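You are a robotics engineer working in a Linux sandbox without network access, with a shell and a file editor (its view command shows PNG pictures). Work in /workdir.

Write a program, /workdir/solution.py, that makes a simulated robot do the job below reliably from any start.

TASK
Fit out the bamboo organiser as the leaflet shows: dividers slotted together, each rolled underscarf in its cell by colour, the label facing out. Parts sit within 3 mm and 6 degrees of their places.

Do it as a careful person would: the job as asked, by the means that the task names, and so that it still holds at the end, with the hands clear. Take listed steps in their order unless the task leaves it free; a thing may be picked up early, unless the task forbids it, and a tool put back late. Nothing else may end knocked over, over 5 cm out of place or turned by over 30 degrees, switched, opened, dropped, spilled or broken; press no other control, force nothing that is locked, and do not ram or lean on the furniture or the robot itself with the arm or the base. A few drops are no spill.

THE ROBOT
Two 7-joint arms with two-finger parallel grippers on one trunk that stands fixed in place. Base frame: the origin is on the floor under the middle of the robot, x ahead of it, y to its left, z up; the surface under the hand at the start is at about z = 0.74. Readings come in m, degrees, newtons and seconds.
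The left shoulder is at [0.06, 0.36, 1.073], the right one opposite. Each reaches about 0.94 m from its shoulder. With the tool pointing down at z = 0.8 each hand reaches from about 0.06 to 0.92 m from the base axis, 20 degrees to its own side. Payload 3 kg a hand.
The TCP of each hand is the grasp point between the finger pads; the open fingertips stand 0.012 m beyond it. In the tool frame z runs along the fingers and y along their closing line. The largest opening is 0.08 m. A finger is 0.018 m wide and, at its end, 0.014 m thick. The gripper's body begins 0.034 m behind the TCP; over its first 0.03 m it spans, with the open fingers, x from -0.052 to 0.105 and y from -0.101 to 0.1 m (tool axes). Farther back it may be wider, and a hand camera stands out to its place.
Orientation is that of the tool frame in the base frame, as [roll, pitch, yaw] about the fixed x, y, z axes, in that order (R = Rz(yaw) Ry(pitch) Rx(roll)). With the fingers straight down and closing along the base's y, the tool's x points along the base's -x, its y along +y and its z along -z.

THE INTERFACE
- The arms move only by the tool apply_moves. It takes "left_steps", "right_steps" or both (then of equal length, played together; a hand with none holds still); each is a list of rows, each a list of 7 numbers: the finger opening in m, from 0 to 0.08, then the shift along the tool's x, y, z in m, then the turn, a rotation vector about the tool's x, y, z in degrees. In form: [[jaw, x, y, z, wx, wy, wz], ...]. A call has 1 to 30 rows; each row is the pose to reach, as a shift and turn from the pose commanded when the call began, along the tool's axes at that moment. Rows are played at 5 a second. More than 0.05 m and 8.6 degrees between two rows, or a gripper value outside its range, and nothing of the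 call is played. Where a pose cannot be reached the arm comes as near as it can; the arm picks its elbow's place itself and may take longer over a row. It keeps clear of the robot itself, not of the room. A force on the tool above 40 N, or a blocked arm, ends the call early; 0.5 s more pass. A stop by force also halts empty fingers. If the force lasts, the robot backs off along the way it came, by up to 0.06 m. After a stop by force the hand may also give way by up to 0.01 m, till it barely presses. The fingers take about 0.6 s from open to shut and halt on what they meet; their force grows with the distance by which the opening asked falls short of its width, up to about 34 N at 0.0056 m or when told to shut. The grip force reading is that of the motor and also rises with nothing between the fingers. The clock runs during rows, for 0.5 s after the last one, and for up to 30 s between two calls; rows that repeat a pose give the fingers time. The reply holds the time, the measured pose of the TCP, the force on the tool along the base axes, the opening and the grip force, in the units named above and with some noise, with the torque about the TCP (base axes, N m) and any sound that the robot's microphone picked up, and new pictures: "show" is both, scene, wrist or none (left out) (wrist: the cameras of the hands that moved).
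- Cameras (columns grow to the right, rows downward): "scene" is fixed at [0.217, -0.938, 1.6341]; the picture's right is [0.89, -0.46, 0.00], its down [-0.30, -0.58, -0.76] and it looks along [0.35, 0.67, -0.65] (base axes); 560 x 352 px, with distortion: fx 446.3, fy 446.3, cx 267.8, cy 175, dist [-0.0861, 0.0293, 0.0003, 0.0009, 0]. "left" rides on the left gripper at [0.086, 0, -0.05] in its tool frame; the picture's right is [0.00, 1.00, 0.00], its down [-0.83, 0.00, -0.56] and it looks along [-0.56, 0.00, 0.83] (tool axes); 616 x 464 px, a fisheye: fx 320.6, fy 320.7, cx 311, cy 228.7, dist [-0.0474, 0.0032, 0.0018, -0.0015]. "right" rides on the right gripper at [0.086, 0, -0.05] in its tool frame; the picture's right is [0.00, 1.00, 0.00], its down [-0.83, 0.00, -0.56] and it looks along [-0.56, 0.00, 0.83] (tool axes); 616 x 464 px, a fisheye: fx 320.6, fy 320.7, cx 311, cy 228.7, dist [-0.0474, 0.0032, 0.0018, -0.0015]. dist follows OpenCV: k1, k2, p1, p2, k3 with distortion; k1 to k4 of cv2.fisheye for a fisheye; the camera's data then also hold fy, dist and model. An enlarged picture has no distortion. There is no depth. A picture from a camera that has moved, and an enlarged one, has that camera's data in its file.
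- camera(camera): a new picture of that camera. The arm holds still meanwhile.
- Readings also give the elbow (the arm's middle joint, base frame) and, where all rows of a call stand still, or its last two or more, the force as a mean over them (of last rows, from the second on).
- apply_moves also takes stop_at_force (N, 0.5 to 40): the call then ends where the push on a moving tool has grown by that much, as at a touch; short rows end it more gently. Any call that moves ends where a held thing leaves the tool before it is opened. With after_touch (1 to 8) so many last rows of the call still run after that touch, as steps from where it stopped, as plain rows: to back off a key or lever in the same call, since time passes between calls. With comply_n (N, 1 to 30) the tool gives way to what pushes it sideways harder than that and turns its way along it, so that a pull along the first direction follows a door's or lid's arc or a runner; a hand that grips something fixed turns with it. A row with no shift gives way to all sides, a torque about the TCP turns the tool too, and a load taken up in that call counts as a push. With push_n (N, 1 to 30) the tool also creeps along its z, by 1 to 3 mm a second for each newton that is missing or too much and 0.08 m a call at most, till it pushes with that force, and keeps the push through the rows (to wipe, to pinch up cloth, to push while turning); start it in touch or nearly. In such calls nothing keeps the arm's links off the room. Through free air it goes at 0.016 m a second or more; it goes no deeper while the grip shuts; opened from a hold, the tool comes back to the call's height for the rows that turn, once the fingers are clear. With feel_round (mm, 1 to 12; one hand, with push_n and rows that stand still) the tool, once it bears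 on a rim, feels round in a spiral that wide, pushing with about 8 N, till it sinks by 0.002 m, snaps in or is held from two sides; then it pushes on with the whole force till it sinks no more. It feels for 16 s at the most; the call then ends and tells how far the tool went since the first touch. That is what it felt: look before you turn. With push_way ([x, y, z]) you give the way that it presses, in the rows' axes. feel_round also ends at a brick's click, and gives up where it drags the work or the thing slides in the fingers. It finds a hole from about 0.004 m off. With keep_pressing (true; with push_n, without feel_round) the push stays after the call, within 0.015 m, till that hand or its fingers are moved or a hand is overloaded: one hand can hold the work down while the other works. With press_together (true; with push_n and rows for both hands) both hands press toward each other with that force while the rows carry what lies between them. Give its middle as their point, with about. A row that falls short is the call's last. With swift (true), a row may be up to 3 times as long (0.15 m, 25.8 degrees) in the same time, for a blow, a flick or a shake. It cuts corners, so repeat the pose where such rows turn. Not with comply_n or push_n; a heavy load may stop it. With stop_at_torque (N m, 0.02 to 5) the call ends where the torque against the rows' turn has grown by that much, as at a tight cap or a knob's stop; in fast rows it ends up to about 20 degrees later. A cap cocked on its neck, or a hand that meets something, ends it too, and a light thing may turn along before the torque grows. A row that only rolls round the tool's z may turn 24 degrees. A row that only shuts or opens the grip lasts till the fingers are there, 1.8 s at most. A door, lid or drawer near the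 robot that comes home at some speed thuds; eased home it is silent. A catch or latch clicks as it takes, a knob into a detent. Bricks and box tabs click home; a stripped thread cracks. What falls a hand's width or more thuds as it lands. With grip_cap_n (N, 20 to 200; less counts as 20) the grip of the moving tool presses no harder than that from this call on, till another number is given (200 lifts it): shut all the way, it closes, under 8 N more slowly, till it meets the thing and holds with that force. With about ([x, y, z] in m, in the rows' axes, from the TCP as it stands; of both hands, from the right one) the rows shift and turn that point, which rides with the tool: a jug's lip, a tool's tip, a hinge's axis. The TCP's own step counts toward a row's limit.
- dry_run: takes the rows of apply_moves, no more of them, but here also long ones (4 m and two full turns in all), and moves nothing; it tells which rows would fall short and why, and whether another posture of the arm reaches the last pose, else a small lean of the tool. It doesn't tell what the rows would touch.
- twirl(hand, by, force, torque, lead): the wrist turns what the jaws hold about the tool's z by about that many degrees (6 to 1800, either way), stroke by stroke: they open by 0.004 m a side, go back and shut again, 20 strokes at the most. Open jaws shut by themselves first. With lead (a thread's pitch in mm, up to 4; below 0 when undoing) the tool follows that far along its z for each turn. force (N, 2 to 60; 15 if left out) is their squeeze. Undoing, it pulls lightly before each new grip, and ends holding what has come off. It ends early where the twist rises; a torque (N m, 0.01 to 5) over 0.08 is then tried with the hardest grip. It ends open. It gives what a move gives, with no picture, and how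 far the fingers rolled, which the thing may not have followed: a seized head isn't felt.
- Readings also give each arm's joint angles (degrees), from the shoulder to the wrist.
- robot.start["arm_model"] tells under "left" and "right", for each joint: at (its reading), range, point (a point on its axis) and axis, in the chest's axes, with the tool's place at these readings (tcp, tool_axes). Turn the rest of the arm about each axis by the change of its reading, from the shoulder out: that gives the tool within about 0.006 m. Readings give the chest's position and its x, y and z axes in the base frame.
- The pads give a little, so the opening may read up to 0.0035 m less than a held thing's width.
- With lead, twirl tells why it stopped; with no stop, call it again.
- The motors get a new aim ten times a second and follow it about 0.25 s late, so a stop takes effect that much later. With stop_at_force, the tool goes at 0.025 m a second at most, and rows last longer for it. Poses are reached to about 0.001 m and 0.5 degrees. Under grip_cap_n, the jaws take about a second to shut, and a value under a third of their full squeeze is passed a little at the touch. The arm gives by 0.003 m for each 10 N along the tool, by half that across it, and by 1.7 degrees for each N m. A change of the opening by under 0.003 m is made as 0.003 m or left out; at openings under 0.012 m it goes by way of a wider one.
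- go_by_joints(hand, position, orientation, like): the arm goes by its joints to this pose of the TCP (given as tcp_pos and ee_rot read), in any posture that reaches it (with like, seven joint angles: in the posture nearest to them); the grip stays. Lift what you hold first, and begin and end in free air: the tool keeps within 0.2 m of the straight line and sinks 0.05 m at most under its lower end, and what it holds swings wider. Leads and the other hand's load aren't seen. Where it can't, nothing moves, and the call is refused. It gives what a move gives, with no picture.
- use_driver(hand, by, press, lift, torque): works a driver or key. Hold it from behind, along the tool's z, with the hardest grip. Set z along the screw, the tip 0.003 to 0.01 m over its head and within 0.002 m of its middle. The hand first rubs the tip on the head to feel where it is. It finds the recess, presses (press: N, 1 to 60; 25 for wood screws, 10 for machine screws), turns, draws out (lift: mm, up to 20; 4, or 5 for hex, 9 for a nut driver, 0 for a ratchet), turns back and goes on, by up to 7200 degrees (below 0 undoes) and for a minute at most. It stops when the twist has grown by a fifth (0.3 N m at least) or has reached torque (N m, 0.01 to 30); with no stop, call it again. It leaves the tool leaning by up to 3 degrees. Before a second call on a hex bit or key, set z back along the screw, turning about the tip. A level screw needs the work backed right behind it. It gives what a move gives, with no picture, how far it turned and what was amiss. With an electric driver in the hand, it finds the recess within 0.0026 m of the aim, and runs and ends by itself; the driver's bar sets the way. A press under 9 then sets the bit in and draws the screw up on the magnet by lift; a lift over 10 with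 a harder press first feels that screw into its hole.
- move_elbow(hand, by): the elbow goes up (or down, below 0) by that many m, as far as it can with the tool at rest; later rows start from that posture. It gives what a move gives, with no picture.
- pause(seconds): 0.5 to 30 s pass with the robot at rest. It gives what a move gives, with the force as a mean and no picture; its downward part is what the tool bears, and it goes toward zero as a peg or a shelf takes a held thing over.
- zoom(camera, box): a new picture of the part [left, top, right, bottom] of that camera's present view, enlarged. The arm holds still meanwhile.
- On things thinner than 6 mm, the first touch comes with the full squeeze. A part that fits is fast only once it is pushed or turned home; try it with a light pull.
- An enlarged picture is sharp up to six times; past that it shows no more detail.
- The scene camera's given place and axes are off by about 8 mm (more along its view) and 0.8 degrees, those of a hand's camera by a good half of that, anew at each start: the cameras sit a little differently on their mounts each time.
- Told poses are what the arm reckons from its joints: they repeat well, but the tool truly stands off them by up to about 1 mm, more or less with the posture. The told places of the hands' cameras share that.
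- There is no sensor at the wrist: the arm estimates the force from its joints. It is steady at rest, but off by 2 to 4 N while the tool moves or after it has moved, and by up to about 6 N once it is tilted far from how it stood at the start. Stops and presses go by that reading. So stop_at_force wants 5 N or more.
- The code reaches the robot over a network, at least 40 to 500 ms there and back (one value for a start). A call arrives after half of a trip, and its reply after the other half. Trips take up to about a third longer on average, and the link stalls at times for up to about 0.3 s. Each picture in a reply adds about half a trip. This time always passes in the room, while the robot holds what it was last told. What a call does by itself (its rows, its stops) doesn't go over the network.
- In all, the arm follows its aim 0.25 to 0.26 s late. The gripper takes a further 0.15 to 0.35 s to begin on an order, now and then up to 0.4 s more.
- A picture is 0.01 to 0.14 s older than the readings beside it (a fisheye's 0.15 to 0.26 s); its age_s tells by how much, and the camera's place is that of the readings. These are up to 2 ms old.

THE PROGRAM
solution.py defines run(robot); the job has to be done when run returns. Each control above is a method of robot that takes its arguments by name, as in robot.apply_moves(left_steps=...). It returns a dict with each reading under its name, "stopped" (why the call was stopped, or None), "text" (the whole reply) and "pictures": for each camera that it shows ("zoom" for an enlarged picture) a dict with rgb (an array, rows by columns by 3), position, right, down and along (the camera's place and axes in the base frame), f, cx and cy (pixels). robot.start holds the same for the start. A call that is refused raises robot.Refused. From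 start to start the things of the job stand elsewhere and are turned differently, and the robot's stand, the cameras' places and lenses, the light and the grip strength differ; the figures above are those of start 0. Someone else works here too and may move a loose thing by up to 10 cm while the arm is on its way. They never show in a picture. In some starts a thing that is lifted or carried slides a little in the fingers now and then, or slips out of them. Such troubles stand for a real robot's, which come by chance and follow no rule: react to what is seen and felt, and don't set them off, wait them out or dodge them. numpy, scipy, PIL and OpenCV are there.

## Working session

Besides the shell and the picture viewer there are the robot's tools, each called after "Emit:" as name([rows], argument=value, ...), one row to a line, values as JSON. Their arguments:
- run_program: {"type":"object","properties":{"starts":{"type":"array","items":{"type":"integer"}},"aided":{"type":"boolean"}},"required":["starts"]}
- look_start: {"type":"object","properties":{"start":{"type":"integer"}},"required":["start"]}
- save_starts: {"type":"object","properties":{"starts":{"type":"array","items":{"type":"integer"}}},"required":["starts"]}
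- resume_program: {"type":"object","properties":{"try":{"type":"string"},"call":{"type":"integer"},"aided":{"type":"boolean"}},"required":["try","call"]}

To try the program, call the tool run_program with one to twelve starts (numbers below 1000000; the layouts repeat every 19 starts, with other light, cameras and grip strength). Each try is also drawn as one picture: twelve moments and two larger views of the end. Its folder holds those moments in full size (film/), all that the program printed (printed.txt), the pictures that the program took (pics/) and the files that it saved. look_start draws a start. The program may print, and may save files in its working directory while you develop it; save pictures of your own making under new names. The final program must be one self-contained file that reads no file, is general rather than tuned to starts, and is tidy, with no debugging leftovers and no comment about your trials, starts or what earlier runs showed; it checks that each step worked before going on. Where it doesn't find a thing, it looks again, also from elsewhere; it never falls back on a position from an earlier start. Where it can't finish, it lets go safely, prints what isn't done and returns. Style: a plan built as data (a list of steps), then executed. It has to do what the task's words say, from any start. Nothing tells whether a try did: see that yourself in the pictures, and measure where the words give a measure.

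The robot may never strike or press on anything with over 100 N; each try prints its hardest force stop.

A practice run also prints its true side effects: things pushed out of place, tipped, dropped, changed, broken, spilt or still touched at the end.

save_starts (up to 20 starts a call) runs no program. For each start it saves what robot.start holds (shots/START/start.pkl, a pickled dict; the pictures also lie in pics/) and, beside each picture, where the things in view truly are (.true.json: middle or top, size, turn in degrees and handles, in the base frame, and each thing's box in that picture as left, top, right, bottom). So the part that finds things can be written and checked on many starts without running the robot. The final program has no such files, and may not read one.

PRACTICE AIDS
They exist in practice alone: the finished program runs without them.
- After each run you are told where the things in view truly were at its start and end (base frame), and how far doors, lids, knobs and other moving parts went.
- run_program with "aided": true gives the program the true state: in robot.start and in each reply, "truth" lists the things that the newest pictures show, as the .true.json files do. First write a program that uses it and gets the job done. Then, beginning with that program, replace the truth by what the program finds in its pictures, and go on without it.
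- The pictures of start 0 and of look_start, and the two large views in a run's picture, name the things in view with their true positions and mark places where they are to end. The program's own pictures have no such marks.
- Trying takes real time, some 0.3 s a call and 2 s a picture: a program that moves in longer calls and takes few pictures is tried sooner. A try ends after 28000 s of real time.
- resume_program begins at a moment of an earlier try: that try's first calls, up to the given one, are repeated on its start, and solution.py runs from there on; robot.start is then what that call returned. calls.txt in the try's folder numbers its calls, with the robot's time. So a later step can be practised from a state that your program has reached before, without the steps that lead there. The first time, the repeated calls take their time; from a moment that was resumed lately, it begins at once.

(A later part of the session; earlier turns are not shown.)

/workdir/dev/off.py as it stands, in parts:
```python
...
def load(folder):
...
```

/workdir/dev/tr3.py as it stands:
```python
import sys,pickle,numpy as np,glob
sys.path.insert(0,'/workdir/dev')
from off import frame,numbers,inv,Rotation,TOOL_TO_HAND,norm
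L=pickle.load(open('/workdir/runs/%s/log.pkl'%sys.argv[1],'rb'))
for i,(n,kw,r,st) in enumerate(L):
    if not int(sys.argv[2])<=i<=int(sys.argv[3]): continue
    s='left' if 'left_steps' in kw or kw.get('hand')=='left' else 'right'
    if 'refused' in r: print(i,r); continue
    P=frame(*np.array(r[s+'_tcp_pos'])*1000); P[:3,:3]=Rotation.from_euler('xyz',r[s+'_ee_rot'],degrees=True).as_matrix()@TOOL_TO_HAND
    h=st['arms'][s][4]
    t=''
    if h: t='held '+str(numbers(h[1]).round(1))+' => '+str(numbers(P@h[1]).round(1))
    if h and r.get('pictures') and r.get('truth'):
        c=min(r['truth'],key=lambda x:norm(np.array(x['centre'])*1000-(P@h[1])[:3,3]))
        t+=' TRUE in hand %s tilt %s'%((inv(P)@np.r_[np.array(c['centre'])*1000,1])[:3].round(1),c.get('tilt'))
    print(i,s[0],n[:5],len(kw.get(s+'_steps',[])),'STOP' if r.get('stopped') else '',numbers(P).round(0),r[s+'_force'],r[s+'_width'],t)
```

```bash
cd /workdir; cat src/e_things.py src/g_table.py
```

```text
# ---------------------------------------------------------------- the things

TABLE = 740.0
RIM = 50.0
HOLDER = 36.0
SHADE = np.array([-0.72, -0.77, -0.8])


@dataclass(eq=False)
class Grip:
    """The hand's pose in a part's frame, the width between the pads, how awkward it is, how much deeper
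    the fingertips feel for what the part lies on, and how far the shutting fingers turn a leaning plate."""
    pose: np.ndarray
    width: float
    cost: float = 0.0
    deeper: float = 0.0
    askew: float = 0.0

    @property
    def rank(self):
        """Whether the hand comes from the part's top (1), its side (0) or its bottom (-1)."""
        return int(self.pose[2, 2] / 0.8)


@dataclass(eq=False)
class Kind:
    """A shape. That of a part also has a coarse sketch, marks that show its colour, the turns that leave it
    unchanged, its grips, its play once it is in its place, and how its marks darken when it stands upright."""
    solid: Solid
    outline: Outline
    sketch: Outline = None
    marks: np.ndarray = None
    turns: np.ndarray = None
    grips: list = None
    play: tuple = None
    shade: np.ndarray = 0.0

    def underside(self, pose):
        solid = self.solid.at(pose)
        return (solid.centres[:, 2] - solid.halves @ abs(solid.directions[:, 2])).min()


@dataclass(eq=False)
class Thing:
    """A thing, what it stands in, whether it is known to be at its pose, the grips that have missed it,
    and how often it has jammed on the way into its place."""
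    name: str
    kind: Kind
    colour: tuple = None
    home: "Thing" = None
    pose: np.ndarray = None
    sure: bool = False
    misses: list = field(default_factory=list)
    jams: int = 0

    @property
    def solid(self):
        return self.kind.solid.at(self.pose)


@dataclass
class Hold:
    """A part with its pose in the hand's frame. Where that is in doubt, the part is better taken anew."""
    part: Thing
    pose: np.ndarray
    width: float
    doubtful: bool = False

    @property
    def grip(self):
        return Grip(inv(self.pose), self.width)


def plate_sketch(half_length, half_height, slots=()):
    corners = [(i * half_length, 0, j * half_height) for i, j in ((1, 1), (-1, 1), (-1, -1), (1, -1), (1, 1))]
    lines = [*zip(corners, corners[1:]), *(((x, 0, 0), (x, 0, z)) for x, z in slots)]
    return Outline([(a, b, (0, 1, 0), (0, -1, 0), True) for a, b in lines], 9.0)


def divider_kind(length, strips, slots):
    """A divider has a dark strip along its top. It is taken by its faces, best over its middle where it hangs
    level, by a corner where it leans on something, and by its edges where it lies flat."""
    half = length / 2
    edges = [edge for edge in block_edges((-half, half, -2, 2, -15, 18)) if edge[0][0] == edge[1][0] and edge[0][2] < 0]
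    edges += [edge for edge in block_edges((5 - half, half - 5, -2, 2, -20, 18))
              if edge[0][0] != edge[1][0] and edge[0][2] < 0]
    for start, end in strips:
        edges += block_edges((start, end, -2.07, 2.07, 18, 20))
    marks = np.array([(x * half, 0, z) for z in (19, 9, -12) for x in (-0.9, -0.6, -0.15, 0.15, 0.6, 0.9)])
    grips = [Grip(frame(x, 0, 15, 0, pitch), 4, abs(pitch) / 5 + x / 10)
             for x, pitch in product((0, 55), (0, -10, -20, 10))]
    grips += [Grip(frame(x, 0, 22), 4, 8 + x / 10) for x in (0, 55)]
    places = [*product((7 - half, 0, half - 7), (-25, 0)), (7 - half, 25)]
    grips += [Grip(frame(roll=flip) @ frame(x, 0, 13, 0, pitch, askew) @ frame(z=5), 4, 12 + abs(askew) / 4, 0, askew)
              for flip, (x, pitch), askew in product((0, 180), places, (-22, 0, 22))]
    grips += [Grip(frame(x, 12.5 * side, roll=-90 * side), 40, 5, 7) for x in (-60, -15, 15, 60) for side in (-1, 1)]
    return Kind(Solid.blocks((-half, half, -2, 2, -20, 20)), Outline(edges, 3.0), plate_sketch(half, 20, slots), marks,
                frames(0, 0, 0, (0, 180), 0, 0), grips, (0.4, 0.7, 4, 0.4, 3, 0), (marks[:, 2:] < 18) * SHADE)


LONG = divider_kind(187, [(-93.2, -36.3), (-27.7, 27.7), (36.3, 93.2)], [(-32, 20), (32, 20)])
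SHORT = divider_kind(160, [(-79.7, 79.7)], [(-27.5, -20), (27.5, -20)])
LABEL_SPANS = (-30, 30, -0.75, 0.75, -23, 23)
LABEL = Kind(Solid.blocks(LABEL_SPANS), Outline(block_edges(LABEL_SPANS, True), 2.0), plate_sketch(30, 23),
             np.array(list(product((-24, -8, 8, 24), [0], (-17, 17)))), frames(0, 0, 0, 0, 0, 0),
             [Grip(frame(yaw=yaw) @ frame(29.5, 0, 24), 1.5) for yaw in (0, 180)], (1.5, 1, 4, 1, 5, 3), SHADE)
ROLL = Kind(Solid.cylinder(22.5, 68), Outline(cylinder_edges(23.1, 68, 5.1, 40, True)),
            Outline(cylinder_edges(23.5, 68, 3, 12, False), 14.0), np.array(list(product((-9, 9), (-9, 9), (-22, 22)))),
            frames(0, 0, 0, range(0, 360, 10), 0, (0, 180)),
            [*(Grip(frame(0, 0, 27, 0, pitch), 45, abs(pitch) / 10) for pitch in (0, -15, -30, 10, 20, 30)),
             *(Grip(frame(0, 0, 27, 0, pitch), 45, 5) for pitch in (-90, -75, -62, -45, 45, 62, 75, 90)),
             Grip(frame(pitch=90), 45), Grip(frame(roll=90), 68, 3)], (3, 3, 0, 0, 0, 0))
BOX = Kind(Solid.blocks((-102, 102, -88.5, 88.5, 0, 8), (-35, 35, -94, -88, 9, HOLDER),
                        (-102, 102, -88.5, -80.5, 0, RIM), (-102, 102, 80.5, 88.5, 0, RIM),
                        (-102, -94, -88.5, 88.5, 0, RIM), (94, 102, -88.5, 88.5, 0, RIM)),
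           Outline(rectangle_edges(102, 88.5, RIM) + rectangle_edges(94, 80.5, RIM)))

RACK_SLOTS = {"first long divider": (LONG, frame(0, 76, 25)), "second long divider": (LONG, frame(0, 38, 25)),
              "first short divider": (SHORT, frame(0, 0, 25)), "second short divider": (SHORT, frame(0, -38, 25)),
              "label": (LABEL, frame(0, -76, 28))}
RACK = Kind(Solid.blocks((-25, 25, -92, 92, 0, 5), (-25, 25, -92, -78, 0, 17), (-25, 25, 79, 92, 0, 17),
                         *((-25, 25, y + 3, y + 35, 0, 17) for y in (-76, -38, 0, 38))),
            Outline(rectangle_edges(25, 92, 17)))

SHEET_LEAN = frame(pitch=-26.8)
SHEET = Kind(Solid(transform(SHEET_LEAN, [[0, 0, 150]]) + [90, 0, 0], np.array([[100.0, 216, 155]]),
                   np.array([[1, 0, 0], [0, 1, 0], SHEET_LEAN[:3, 2]])),
             Outline(moved_edges(drawn_edges([(0, 210, 297), (0, 210, 0), (0, -210, 0), (0, -210, 297)], [-1, 0, 0]),
                                 SHEET_LEAN), 6.0))

COLOURS = {"white": (0.49, 0.61, 0.56), "tan": (0.40, 0.39, 0.18), "brown": (-0.21, -0.33, -0.48),
           "pink": (0.42, 0.30, 0.31), "red": (0.18, -0.38, -0.36), "purple": (-0.13, -0.22, 0.13),
           "green": (-0.32, 0.04, -0.24), "blue": (-0.36, -0.07, 0.23), "black": (-0.47, -0.34, -0.34)}
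STRIP, BAMBOO, GREY, CARD = (-0.75, -0.8, -0.92), (0.2, 0.1, -0.26), (0.38, 0.46, 0.42), (0.6, 0.66, 0.58)
PLATE_COLOURS = {LONG: [STRIP] * 6 + [BAMBOO] * 12, SHORT: [STRIP] * 6 + [GREY] * 12, LABEL: CARD}
ROLL_RIM = Outline(drawn_edges(ring(22, 0), UP))
ROLL_END = np.array([(x, y, 33.0) for x, y in product(range(-15, 16, 3), repeat=2) if x * x + y * y < 260])

CELLS = {55: ("green", "blue", "black"), 0: ("pink", "red", "purple"), -55: ("white", "tan", "brown")}
LEAFLET = {"second long divider": frame(0, 27.5, 28), "first long divider": frame(0, -27.5, 28),
           "second short divider": frame(32, 0, 28, 90), "first short divider": frame(-32, 0, 28, 90),
           **{f"{colour} roll": frame(x, y, 42) for y, row in CELLS.items() for x, colour in zip((-64, 0, 64), row)},
           "label": frame(0, -90.3, 35)}


def line(length):
    return Outline(drawn_edges([(0, -length / 2, 0), (0, length / 2, 0)], UP))


# ---------------------------------------------------------------- what is where

BOX_CREEP = (1.5, 1.5, 0.3, 0.6, 0, 0)


class Table:
    """What is known of the things on the table, and how it is read from pictures."""

    def __init__(self, arms):
        self.arms = arms
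        self.fixtures = [Solid.blocks((150, 1400, -1200, 900, 600, TABLE - 3))]
        self.box, self.rack = Thing("box", BOX), Thing("rack", RACK)
        self.plates = [Thing(name, kind, PLATE_COLOURS[kind], self.rack) for name, (kind, _) in RACK_SLOTS.items()]
        self.rolls = [Thing(f"{name} roll", ROLL, colour) for name, colour in COLOURS.items()]
        self.parts = {part.name: part for part in self.plates + self.rolls}

    def nearer_arm(self, spot):
        return next(arm for arm in self.arms if arm.side == ("right" if spot[1] < 80 else "left"))

    def holder(self, part):
        return next((arm for arm in self.arms if arm.held and arm.held.part is part), None)

    def things(self, *without, sure=True):
        """The things that are in no hand and are known to stand where they were last seen, or else are not."""
        return [thing for thing in (self.box, self.rack, *self.parts.values())
                if thing.sure == sure and thing not in without and not self.holder(thing)]

    def solids(self, *without):
        return [thing.solid for thing in self.things(*without)] + [
            arm.held.part.kind.solid.at(arm.pose @ arm.held.pose)
            for arm in self.arms if arm.held and arm.held.part not in without]

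    def settle(self, thing, pose):
        """Note a thing's pose; what stands in it goes along."""
        for part in self.parts.values():
            if part.home is thing:
                part.pose = pose @ inv(thing.pose) @ part.pose
        thing.pose, thing.sure = pose, True

    def find_box(self, views, facing=0.0):
        """The box by its rim, which leaves a half turn open."""
        level = Level(views, TABLE + RIM, (250, 1000, -300, 500))
        for score, x, y, yaw in level.find(BOX.outline, facing + np.arange(-90, 90, 2.0)):
            if score > 0.27:
                return self.settle(self.box, frame(x, y, TABLE, yaw))
        raise Setback("the box is not to be seen")

    def calibrate(self, arm, views, trust):
        """Find how the hand's camera sits on its mount, and the box with it, from views of the rim."""
        box = self.box.pose
        rows, sides = [np.diag(1 / np.r_[trust, trust, 0.01, 8, 8, 8])], [np.zeros(6)]
        for view in views:
            pose, result = locate([view], BOX.outline, box, (10, 10, 10, 1.5, 0, 0))
            if result.support > 0.6:
                weight = 1 / (0.5 + norm(result.error[:3])) ** 2
                rows.append(weight * np.c_[np.eye(3), -view.told[:3, :3]])
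                sides.append(weight * (pose - box)[:3, 3])
        shifts = np.linalg.lstsq(np.vstack(rows), np.concatenate(sides), rcond=None)[0]
        box, arm.mount = frame(*shifts[:3]) @ box, arm.mount + np.r_[shifts[3:], 0, 0, 0]
        for spread, search in ((1.0, True), (3.0, False), (3.0, False)):
            mount = arm.mount
            result = fit(views, BOX.outline,
                         lambda shift, view: inv(view.told @ frame(*mount + shift[:6])) @ box @ frame(*shift[6:]),
                         spread * np.array([2, 2, 2, 0.4, 0.4, 0.4, 1.5, 1.5, 0, 0.7]), search=search)
            box, arm.mount = box @ frame(*result.shift[6:]), mount + result.shift[:6]
        if result.support < 0.65:
            raise Setback(f"the {arm.side} camera's views of the box do not agree")
        self.settle(self.box, box)

    def find_holder(self, views):
        """Turn the box's frame so that the wall with the brass posts of the label holder lies toward -y."""
        xs = np.arange(-44, 45)
        patch = np.array([[(x, -93, z) for z in range(16, 33, 2)] for x in xs], float)
        evidence = {}
        for yaw in (0, 180):
            side = self.box.pose @ frame(yaw=yaw)
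            points = transform(side, patch)
            facing = [(-unit(transform(inv(side), view.camera[:3, 3]) - patch[44, 4])[1], view) for view in views
                      if view.sees(points.reshape(-1, 3), self.solids(self.box)).all()]
            square, view = max(facing, key=lambda pair: pair[0], default=(0, None))
            if square > 0.28:
                warmth = view.sample(view.project(points)).mean(1) @ [1, 0, -1]
                evidence[yaw] = warmth[abs(abs(xs) - 30) < 4].mean() - warmth[abs(abs(xs) - 30) > 8].mean() - 0.17
        if not evidence or len(evidence) == 2 and evidence[0] * evidence[180] > 0:
            raise Setback("the label holder is not to be seen")
        if evidence.get(180, 0) > evidence.get(0, 0):
            self.box.pose = self.box.pose @ frame(yaw=180)

    def find_fixtures(self, views):
        """The standing leaflet, and the walls at the table's far and left edges."""
        level = Level(views, TABLE, (350, 1250, -500, 800))
        lines = level.find(line(420), np.arange(-16.0, 17), 20, 40)
        feet = (frame(x, y, TABLE, yaw) for _, x, y, yaw in lines if 700 < x < 1100)
        fits = (locate(views, SHEET.outline, foot, (4, 25, 0, 1, 0, 0)) for foot in feet)
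        sheet = next((pose for pose, result in fits if result.support > 0.33), None)
        if sheet is None:
            raise Setback("the leaflet is not to be seen")
        far = [x for _, x, _, _ in level.find(line(140), [0], 300) if x > sheet[0, 3] + 170]
        left = [y for _, _, y, _ in level.find(line(500), np.arange(86.0, 95), 20, 60) if y > 400]
        if not (far and left):
            raise Setback("the table's edges are not to be seen")
        self.fixtures[1:] = [SHEET.solid.at(sheet), Solid.blocks((far[0] - 10, 1500, -1200, 900, 600, 2000)),
                             Solid.blocks((0, 1500, left[0] - 6, 1200, 600, 2000))]
        for arm in self.arms:
            arm.elbow_limit = left[0] - 135

    def find_rack(self, views, known=None):
        """The rack by the plates that still stand in it. From a known pose it has not turned far."""
        def edges(chosen):
            return sum((moved_edges(plate.kind.outline.edges, RACK_SLOTS[plate.name][1]) for plate in chosen), [])

        plates = [plate for plate in self.plates if plate.home is self.rack]
        tops = Outline(edges([plate for plate in plates if plate.kind is not LABEL] or plates), 3.0)
        whole = Outline(edges(plates) + RACK.outline.edges, 3.0)
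        level = Level(views, TABLE + tops.points[:, 2].max(), (300, 1000, 0, 680))
        yaws = np.arange(-180, 180, 2.0) if known is None else numbers(known)[3] + np.arange(-44, 45, 2.0)
        guesses = [frame(x, y, TABLE, yaw) for _, x, y, yaw in level.find(tops, yaws, 4, 15)]
        trials = [locate(views, whole, guess, (3, 3, 0, 1, 0, 0)) for guess in [*guesses, known] if guess is not None]
        note("rack", [(round(r.support, 2), numbers(p)[[0, 1, 3]].round().tolist()) for p, r in trials])
        pose, result = best_fit(trials)
        if not result or result.support < (0.45 if known is None else 0.35):
            raise Setback("the rack is not to be seen")
        self.rack.pose, self.rack.sure = pose, True
        for plate in plates:
            plate.pose, plate.sure = pose @ RACK_SLOTS[plate.name][1], True

    def roll_colour(self, views, pose, solids=()):
        colours = [colour_at(view, transform(pose, ROLL_END), solids) for view in views]
        colours = [colour for colour in colours if colour is not None]
        return np.median(colours, 0) if colours else None

    def upright_rolls(self, views):
        """The poses and colours of the things that look most like standing rolls."""
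        found, taken = [], self.fixtures[1:] + self.solids()
        for _, x, y, _ in Level(views, TABLE + 64, (270, 1000, -470, 250)).find(ROLL_RIM, [0], 30, 18):
            pose = frame(x, y, TABLE + 34)
            if len(found) < len(self.rolls) and ROLL.solid.gaps(pose[None], taken)[0] > -10:
                pose, result = locate(views, ROLL.outline, pose, (2, 2, 0, 0, 0, 0), taken)
                colour = self.roll_colour(views, pose)
                if result.support > 0.42 and colour is not None:
                    found.append((pose, colour))
                    taken.append(ROLL.solid.at(pose))
        return found

    def find_rolls(self, views):
        """All nine rolls, named by their colours, and with them each camera's tint."""
        for roll in self.rolls:
            roll.sure = False
        found = self.upright_rolls([view for view in views if view.arm.side == "right"])
        if len(found) < len(self.rolls):
            raise Setback(f"only {len(found)} of the rolls are to be seen")
        poses, colours = map(np.array, zip(*found))
        palette = np.array(list(COLOURS.values()))
        distances = colour_distance(palette[:, None], colours - colours.mean(0))
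        for roll, match in zip(self.rolls, linear_sum_assignment(distances ** 2)[1]):
            roll.pose, roll.sure = poses[match], True
        if max(distances[linear_sum_assignment(distances ** 2)]) > 0.25:
            raise Setback("the rolls' colours are not those of the leaflet")
        for arm in self.arms:
            own = [view for view in views if view.arm is arm]
            seen = [(self.roll_colour(own, roll.pose, self.solids(roll)), roll) for roll in self.rolls]
            arm.tint = arm.tint + np.median([colour - roll.colour for colour, roll in seen if colour is not None], 0)

    def review_rolls(self, view):
        """Notice the rolls that no longer stand on the table where they did."""
        for roll in self.things():
            if (roll.kind is ROLL and not roll.home and roll.pose[2, 2] > 0.99
                    and unit(view.camera[:3, 3] - roll.pose[:3, 3])[2] > 0.55):
                colour = self.roll_colour([view], roll.pose, self.solids(roll))
                if colour is not None and colour_distance(colour, roll.colour) > 0.15:
                    self.confirm(roll, [view], (2, 2, 0, 0, 0, 0), 0.4)

    def confirm(self, thing, views, spread, least=0.5, about=None):
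        """Fit a thing near where it is believed to be. True if it is there."""
        pose, result = locate(views, thing.kind.outline, thing.pose, spread, self.solids(thing), about=about)
        thing.sure = result.support > least
        if thing.sure:
            self.settle(thing, pose)
        return thing.sure

    def sits(self, part, views, within=2.2):
        """Whether the part is seen to sit in its place."""
        goal = self.box.pose @ LEAFLET[part.name]
        pose, result = locate(views, part.kind.outline, goal, part.kind.play, self.solids(part), about=goal)
        error = numbers(inv(goal) @ pose)
        note("check", part.name, round(result.support, 2), result.count, error.round(1))
        in_place = norm(error[:2]) < within and abs(error[2]) < 4.5 and abs(error[3:]).max() < 5
        part.sure = in_place and result.support > 0.45
        part.pose, part.home = (pose, self.box) if part.sure else (part.pose, None)
        return part.sure

    def confirm_any(self, thing, views, guesses, spread):
        """Fit a thing from each of several guesses. True if the best of the fits holds."""
        fits = [locate(views, thing.kind.outline, guess, spread, self.solids(thing), about=guess) for guess in guesses]
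        pose, result = best_fit(fits)
        thing.sure = result.support > 0.5
        if thing.sure:
            self.settle(thing, pose)
        return thing.sure

    def leans_in_slot(self, plate, views):
        """Whether the plate is seen in its slot of the rack, where it may have been knocked aslant."""
        leans = frame(z=-15) @ frame(roll=(0, -8, 8, -16, 16)) @ frame(z=15)
        guesses = self.rack.pose @ RACK_SLOTS[plate.name][1] @ leans
        return self.confirm_any(plate, views, guesses, (2, 0.7, 0.5, 0.7, 0, 2))

    def waits(self, part, view):
        """Whether a part is seen ready to be taken, where it stood or in the hand that offers it."""
        giver = self.holder(part)
        if not giver:
            self.review_rolls(view)
            return part.sure and self.confirm(part, [view], (2.5, 2.5, 0.3, 1, 0, 0), 0.4)
        swung = giver.pose @ frames(0, 0, (0, -6), 0, (-12, -8, -4, 0, 4, 8, 12), 0) @ giver.held.pose
        return (self.confirm(part, [view], (3, 2, 1.5, 3, 3, 2), 0.4, part.pose)
                or self.confirm_any(part, [view], swung, (2, 2, 1.5, 2, 2, 2)))

    def straighten(self, part, views):
        """A part that was found nearly upright or flat, or nearly on the table, is taken to be just that."""
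        values = numbers(part.pose)
        leans = wrap(values[4:], 90)
        if abs(values[4]) < 45:
            values[4:] -= leans * (abs(leans) < (4, 7))
        height = part.kind.underside(frame(*values)) - TABLE
        values[2] -= height * (abs(height) < 4)
        if part.kind.solid.gaps(frame(*values)[None], self.solids(part))[0] > -3:
            part.pose = frame(*values)
            self.confirm(part, views, (1, 1, abs(height) >= 4, 0.5, 0, 0), 0.4)

    def find_again(self, thing, views, middle):
        """Look for a thing in views of the table round the middle. True if it is found."""
        if thing is self.box:
            with suppress(Setback):
                self.find_box(views, numbers(thing.pose)[3])
            return self.confirm(thing, views, (3, 3, 0.3, 1.5, 0, 0))
        if any(plate.home is self.rack for plate in self.plates) and norm(middle - self.rack.pose[:2, 3]) < 250:
            with suppress(Setback):
                self.find_rack(views, self.rack.pose)
        if thing.home is self.rack and self.leans_in_slot(thing, views):
            return True
        thing.home = None
        if norm((thing.pose - self.box.pose @ LEAFLET[thing.name])[:2, 3]) < 30:
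            if self.find_again(self.box, views, middle) and self.sits(thing, views):
                return True
        top, sheet, *walls = self.fixtures
        firm = [top, sheet.at(frame(0 if thing.kind is ROLL else -25)), *walls, *self.solids(thing, *self.plates)]
        loose = [plate.solid for plate in self.things(thing) if plate in self.plates]
        pose = Search(thing, views, firm, loose).find(middle)
        if pose is None:
            return False
        if thing.kind in (ROLL, LABEL):
            look_alikes = pose @ frames(0, 0, 0, (0, 180), 0, (0, 180))
            pose = max(look_alikes, key=lambda alike: (alike * thing.pose)[:3, :3].sum())
        self.settle(thing, pose)
        self.straighten(thing, views)
        note("found", thing.name, numbers(thing.pose).round(1), thing.sure)
        return thing.sure
```

```bash
cd /workdir/dev; python tr3.py 055_start144 138 156; cat ../runs/055_start144/printed.txt | head -40
```

```text
138 l apply 1  [520. 200. 825.  -1.   0.   0.] [0.1, 0.0, 0.7] 0.0202 
139 l apply 11  [519. 199. 775.  -1.  -0.  -0.] [1.1, 1.0, 1.4] 0.0202 
140 l apply 1  [519. 199. 775.  -1.  -0.  -0.] [1.2, 1.2, 1.2] 0.0032 
141 l apply 8  [519. 200. 867.  -1.  -0.  -0.] [1.6, -0.5, -0.6] 0.0032 held [  0.4   0.  -15.1   0.    0.    0.3] => [519.6 200.  851.8  -1.2  -0.4   0.1]
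142 l apply 13  [579.  54. 866. -72.  -0.   0.] [1.6, -1.4, 0.4] 0.0032 held [  0.4   0.  -15.1   0.    0.    0.3] => [579.1  53.2 851.3 -72.5   0.    0.4]
143 l apply 1  [579.  54. 866. -73.  -0.   0.] [1.2, 0.0, 0.8] 0.0032 held [  0.4   0.  -15.1   0.    0.    0.3] => [579.1  53.4 851.4 -72.9   0.    0.4] TRUE in hand [  1.1   0.7 -14.5] tilt 0
144 l apply 4  [578.  56. 843. -72.  -3.  -1.] [1.4, -0.8, 0.3] 0.0032 held [  0.4   0.2 -15.1  -0.    0.    0.3] => [578.1  56.6 827.6 -72.4  -3.1  -0.2]
145 l apply 10  [578.  57. 823. -73.  -3.  -0.] [1.3, 0.4, -0.1] 0.0032 held [  0.4   0.2 -15.1  -0.    0.    0.3] => [578.3  57.2 808.3 -72.8  -3.3  -0. ]
146 l apply 7  [579.  51. 824. -73.  -3.  -0.] [0.3, 2.9, 0.3] 0.0032 held [  0.4   0.2 -15.1  -0.    0.    0.3] => [579.4  51.7 808.9 -72.7  -3.4  -0. ]
147 l apply 12  [579.  50. 817. -73.  -1.  -0.] [1.2, -3.3, 5.9] 0.0032 held [  0.4   0.2 -15.1  -0.    0.    0.3] => [579.5  50.3 801.6 -72.7  -0.7   0.2]
148 l apply 13 STOP [579.  53. 801. -73.   1.  -0.] [2.1, -1.9, -2.7] 0.0032 held [  0.4   0.2 -15.1  -0.    0.    0.3] => [579.4  52.3 786.2 -72.8   1.1   0. ]
149 l apply 11  [579.  53. 868. -73.   0.  -0.] [0.4, -1.8, -5.9] 0.0032 held [  0.4   0.2 -15.1  -0.    0.    0.3] => [579.4  52.6 852.8 -72.8   0.4   0.2]
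150 l apply 5  [579.  53. 901. -73.   0.  -0.] [1.4, -0.1, -4.9] 0.0032 held [  0.4   0.2 -15.1  -0.    0.    0.3] => [579.3  52.7 885.5 -72.9   0.3   0.2]
151 l go_by 0  [580.  53. 901. -73.   0.  -0.] [1.1, 0.1, -5.3] 0.0032 held [  0.4   0.2 -15.1  -0.    0.    0.3] => [580.1  52.5 885.5 -72.6   0.2   0.1]
152 l apply 18  [ 440.  361. 1179.   -0.   -0.    0.] [0.7, -0.9, -4.2] 0.0032 held [  0.4   0.2 -15.1  -0.    0.    0.3] => [ 440.6  361.5 1163.9   -0.3   -0.1    0.3]
153 r apply 13  [581.  71. 929.  39. -14.   0.] [0.8, -2.6, -1.7] 0.08 
154 r apply 1  [580.  71. 928.  39. -14.   0.] [0.2, -2.0, -0.8] 0.08 
155 r apply 13  [564.  27. 932. 120.   6.   0.] [1.9, -3.8, -2.5] 0.08 
156 r apply 1  [564.  28. 931. 120.   6.   0.] [2.0, -2.5, -1.7] 0.08 
#41 offset second long divider 1.5 0
#46 fit the second long divider: the second long divider does not go in
#106 offset first long divider 0 1
#111 fit the first long divider: the first long divider does not go in
#149 fit the first long divider: the first long divider does not go in
#210 fit the first long divider: the box is nowhere to be seen
#277 fit the first long divider: the box is nowhere to be seen
#338 fit the first long divider: the box is nowhere to be seen
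#404 fit the first long divider: the box is nowhere to be seen
#468 fit the first long divider: the box is nowhere to be seen
#533 fit the first long divider: the box is nowhere to be seen
#597 fit the first long divider: the box is nowhere to be seen
#660 fit the first long divider: the box is nowhere to be seen
#668 Not done: fit the first long divider; fit the second short divider; fit the first short divider; clear the hands
#668 cpu 93 real 1003
```

```bash
cd /workdir/dev; ls ../runs | sed 's/_start.*//' | uniq -c | tail -22; cat wrap.py | head -60; python - <<'E'
import pickle
L=pickle.load(open('/workdir/runs/055_start144/log.pkl','rb'))
for i in (146,147,148,149):
    n,kw,r,st=L[i]; print(i,{k:v for k,v in kw.items() if 'steps' not in k}, r.get('stopped'), r['left_force'], r['left_ft_torque']); print(r.get('text','')[:600])
E
```

```text
      1 034
     10 035
      3 036
      1 037
      1 038
      1 039
      4 040
     12 041
      1 042
      1 043
      1 044
     12 045
     12 046
     10 047
      1 048
      1 049
      1 050
      5 051
      4 052
      4 053
      6 054
      4 055


# ======== development wrapper
import pickle, time, traceback, base64, builtins
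JOB=[None]; RESUME=None
def snap(job):
    if job is None or not hasattr(job,'table'): return None
    T=job.table
    return dict(arms={a.side:(a.mount,a.tint,a.elbow_limit,a.jaw,a.held and (a.held.part.name,a.held.pose.copy(),a.held.width)) for a in job.arms},
        things={t.name:(t.pose,t.sure,t.home and t.home.name) for t in [T.box,T.rack,*T.parts.values()]},
        fix=[(f.centres,f.halves,f.directions) for f in T.fixtures], step=STEP[0])
def restore(job,s):
    T=job.table; by={t.name:t for t in [T.box,T.rack,*T.parts.values()]}
    for n,(p,su,h) in s['things'].items(): by[n].pose,by[n].sure,by[n].home=p,su,by.get(h)
    T.fixtures=[Solid(*f) for f in s['fix']]
    for a in job.arms:
        a.mount,a.tint,a.elbow_limit,a.jaw,h=s['arms'][a.side]
        a.held=h and Hold(by[h[0]],h[1],h[2])
STEP=[None]; NOTES=[]; ROBOT=[None]
def note(*a): NOTES.append('#%d '%(len(ROBOT[0].log)-1)+' '.join(map(str,a)))
class Log:
    def __init__(s, robot):
        s.robot=robot; s.start=robot.start; s.Refused=robot.Refused; s.log=[('start',{},robot.start,None)]
    def __getattr__(s, name):
        def f(**kw):
            st=snap(JOB[0])
            try: r=getattr(s.robot,name)(**kw)
            except s.Refused as e: s.log.append((name,kw,{'refused':str(e)},st)); raise
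            s.log.append((name,kw,r,st)); return r
        return f
_init=Job.__init__
def _new_init(self,robot):
    if RESUME and not robot.start.get('pictures',{}).get('left') or RESUME and not robot.start['pictures'].get('right') or RESUME and 'arm_model' not in robot.start:
        robot.start={**RESUME['start'],**robot.start,'pictures':RESUME['start']['pictures']}
    _init(self,robot); JOB[0]=self
    if RESUME: restore(self,RESUME['state']); self.views=[]
Job.__init__=_new_init
def _traced(step):
    act=step.action
    def f(*a,**k):
        STEP[0]=step.name; return act(*a,**k)
    step.action=f
for _s in PLAN: _traced(_s)
_run=run
def run(robot):
    robot=ROBOT[0]=Log(robot); global print
    print=lambda *a,**k: builtins.print('#%d'%(len(robot.log)-1),*a,**k)
    if RESUME: del PLAN[:[s.name for s in PLAN].index(RESUME['state']['step'])]
    t0=time.time()
    try: _run(robot)
    finally:
        print('cpu',round(time.process_time()),'real',round(time.time()-t0))
        open('notes.txt','w').write('\n'.join(NOTES)+'\n')
        pickle.dump(robot.log,open('log.pkl','wb'))
146 {'stop_at_force': 10} None [0.3, 2.9, 0.3] [-0.07, 0.0, -0.02]
clock: 362.7
left_tcp_pos: [0.5794, 0.0512, 0.824]
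left_ee_rot: [-179.7, -3.4, 107.3]
left_force: [0.3, 2.9, 0.3]
left_ft_torque: [-0.07, 0.0, -0.02]
left_width: 0.0032
left_gripper_force: 43.0
left_joint angles: [5.4, 35.2, 26.5, 111.8, -26.2, 41.8, -24.2]
left_elbow: [0.2979, 0.3009, 1.289]
right_tcp_pos: [0.4408, -0.36, 1.1804]
right_ee_rot: [-179.9, 0.0, -179.9]
right_force: [1.2, -0.8, -3.0]
right_ft_torque: [0.09, 0.3, 0.04]
right_width: 0.08
right_gripper_force: 0.0
right_joint angles: [15.8, -33.4, -12.5, 134.0, -7.0, 78.9, 6.7]
right_elbow: [-0.0381, -0.4059, 1.3809]
left joints allow
147 {'stop_at_force': 9} None [1.2, -3.3, 5.9] [0.52, 0.14, 0.17]
clock: 365.8
left_tcp_pos: [0.5792, 0.0505, 0.8167]
left_ee_rot: [-179.9, -0.7, 107.3]
left_force: [1.2, -3.3, 5.9]
left_ft_torque: [0.52, 0.14, 0.17]
left_width: 0.0032
left_gripper_force: 43.2
left_joint angles: [4.4, 35.5, 26.7, 113.4, -26.2, 37.5, -24.7]
left_elbow: [0.2999, 0.304, 1.2871]
right_tcp_pos: [0.4407, -0.3602, 1.1804]
right_ee_rot: [-179.9, 0.0, -179.9]
right_force: [1.4, -1.2, -3.0]
right_ft_torque: [0.13, 0.24, -0.03]
right_width: 0.08
right_gripper_force: 0.1
right_joint angles: [15.8, -33.4, -12.5, 134.0, -7.0, 78.9, 6.7]
right_elbow: [-0.0381, -0.4059, 1.3809]
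left joints 
148 {'stop_at_force': 8} stopped in row 7 (left hand): the force on the tool changed by as much as was asked; the commanded pose now lies on the row's line, as far along as the tool got [2.1, -1.9, -2.7] [0.08, 0.2, 0.06]
clock: 367.9
left_tcp_pos: [0.579, 0.0529, 0.8013]
left_ee_rot: [-179.7, 1.1, 107.2]
left_force: [2.1, -1.9, -2.7]
left_ft_torque: [0.08, 0.2, 0.06]
left_width: 0.0032
left_gripper_force: 42.9
left_joint angles: [2.8, 37.5, 27.4, 114.1, -27.7, 34.4, -24.3]
left_elbow: [0.3078, 0.31, 1.2789]
right_tcp_pos: [0.4409, -0.3601, 1.1803]
right_ee_rot: [-179.9, 0.0, -180.0]
right_force: [1.5, -1.5, -3.3]
right_ft_torque: [0.16, 0.19, -0.09]
right_width: 0.08
right_gripper_force: 0.1
right_joint angles: [15.8, -33.4, -12.5, 134.0, -7.0, 78.9, 6.7]
right_elbow: [-0.0381, -0.4059, 1.3809]
left joints all
149 {} None [0.4, -1.8, -5.9] [0.19, 0.05, 0.03]
clock: 370.9
left_tcp_pos: [0.5791, 0.053, 0.8679]
left_ee_rot: [-179.9, 0.4, 107.2]
left_force: [0.4, -1.8, -5.9]
left_ft_torque: [0.19, 0.05, 0.03]
left_width: 0.0032
left_gripper_force: 43.0
left_joint angles: [0.0, 29.7, 31.5, 115.1, -22.6, 41.1, -27.4]
left_elbow: [0.277, 0.3171, 1.3133]
right_tcp_pos: [0.441, -0.3601, 1.1803]
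right_ee_rot: [-179.9, 0.0, -179.9]
right_force: [1.3, -1.6, -3.4]
right_ft_torque: [0.2, 0.15, -0.05]
right_width: 0.08
right_gripper_force: 0.0
right_joint angles: [15.8, -33.4, -12.5, 134.0, -7.0, 78.9, 6.7]
right_elbow: [-0.0381, -0.4059, 1.3809]
left joints all
```

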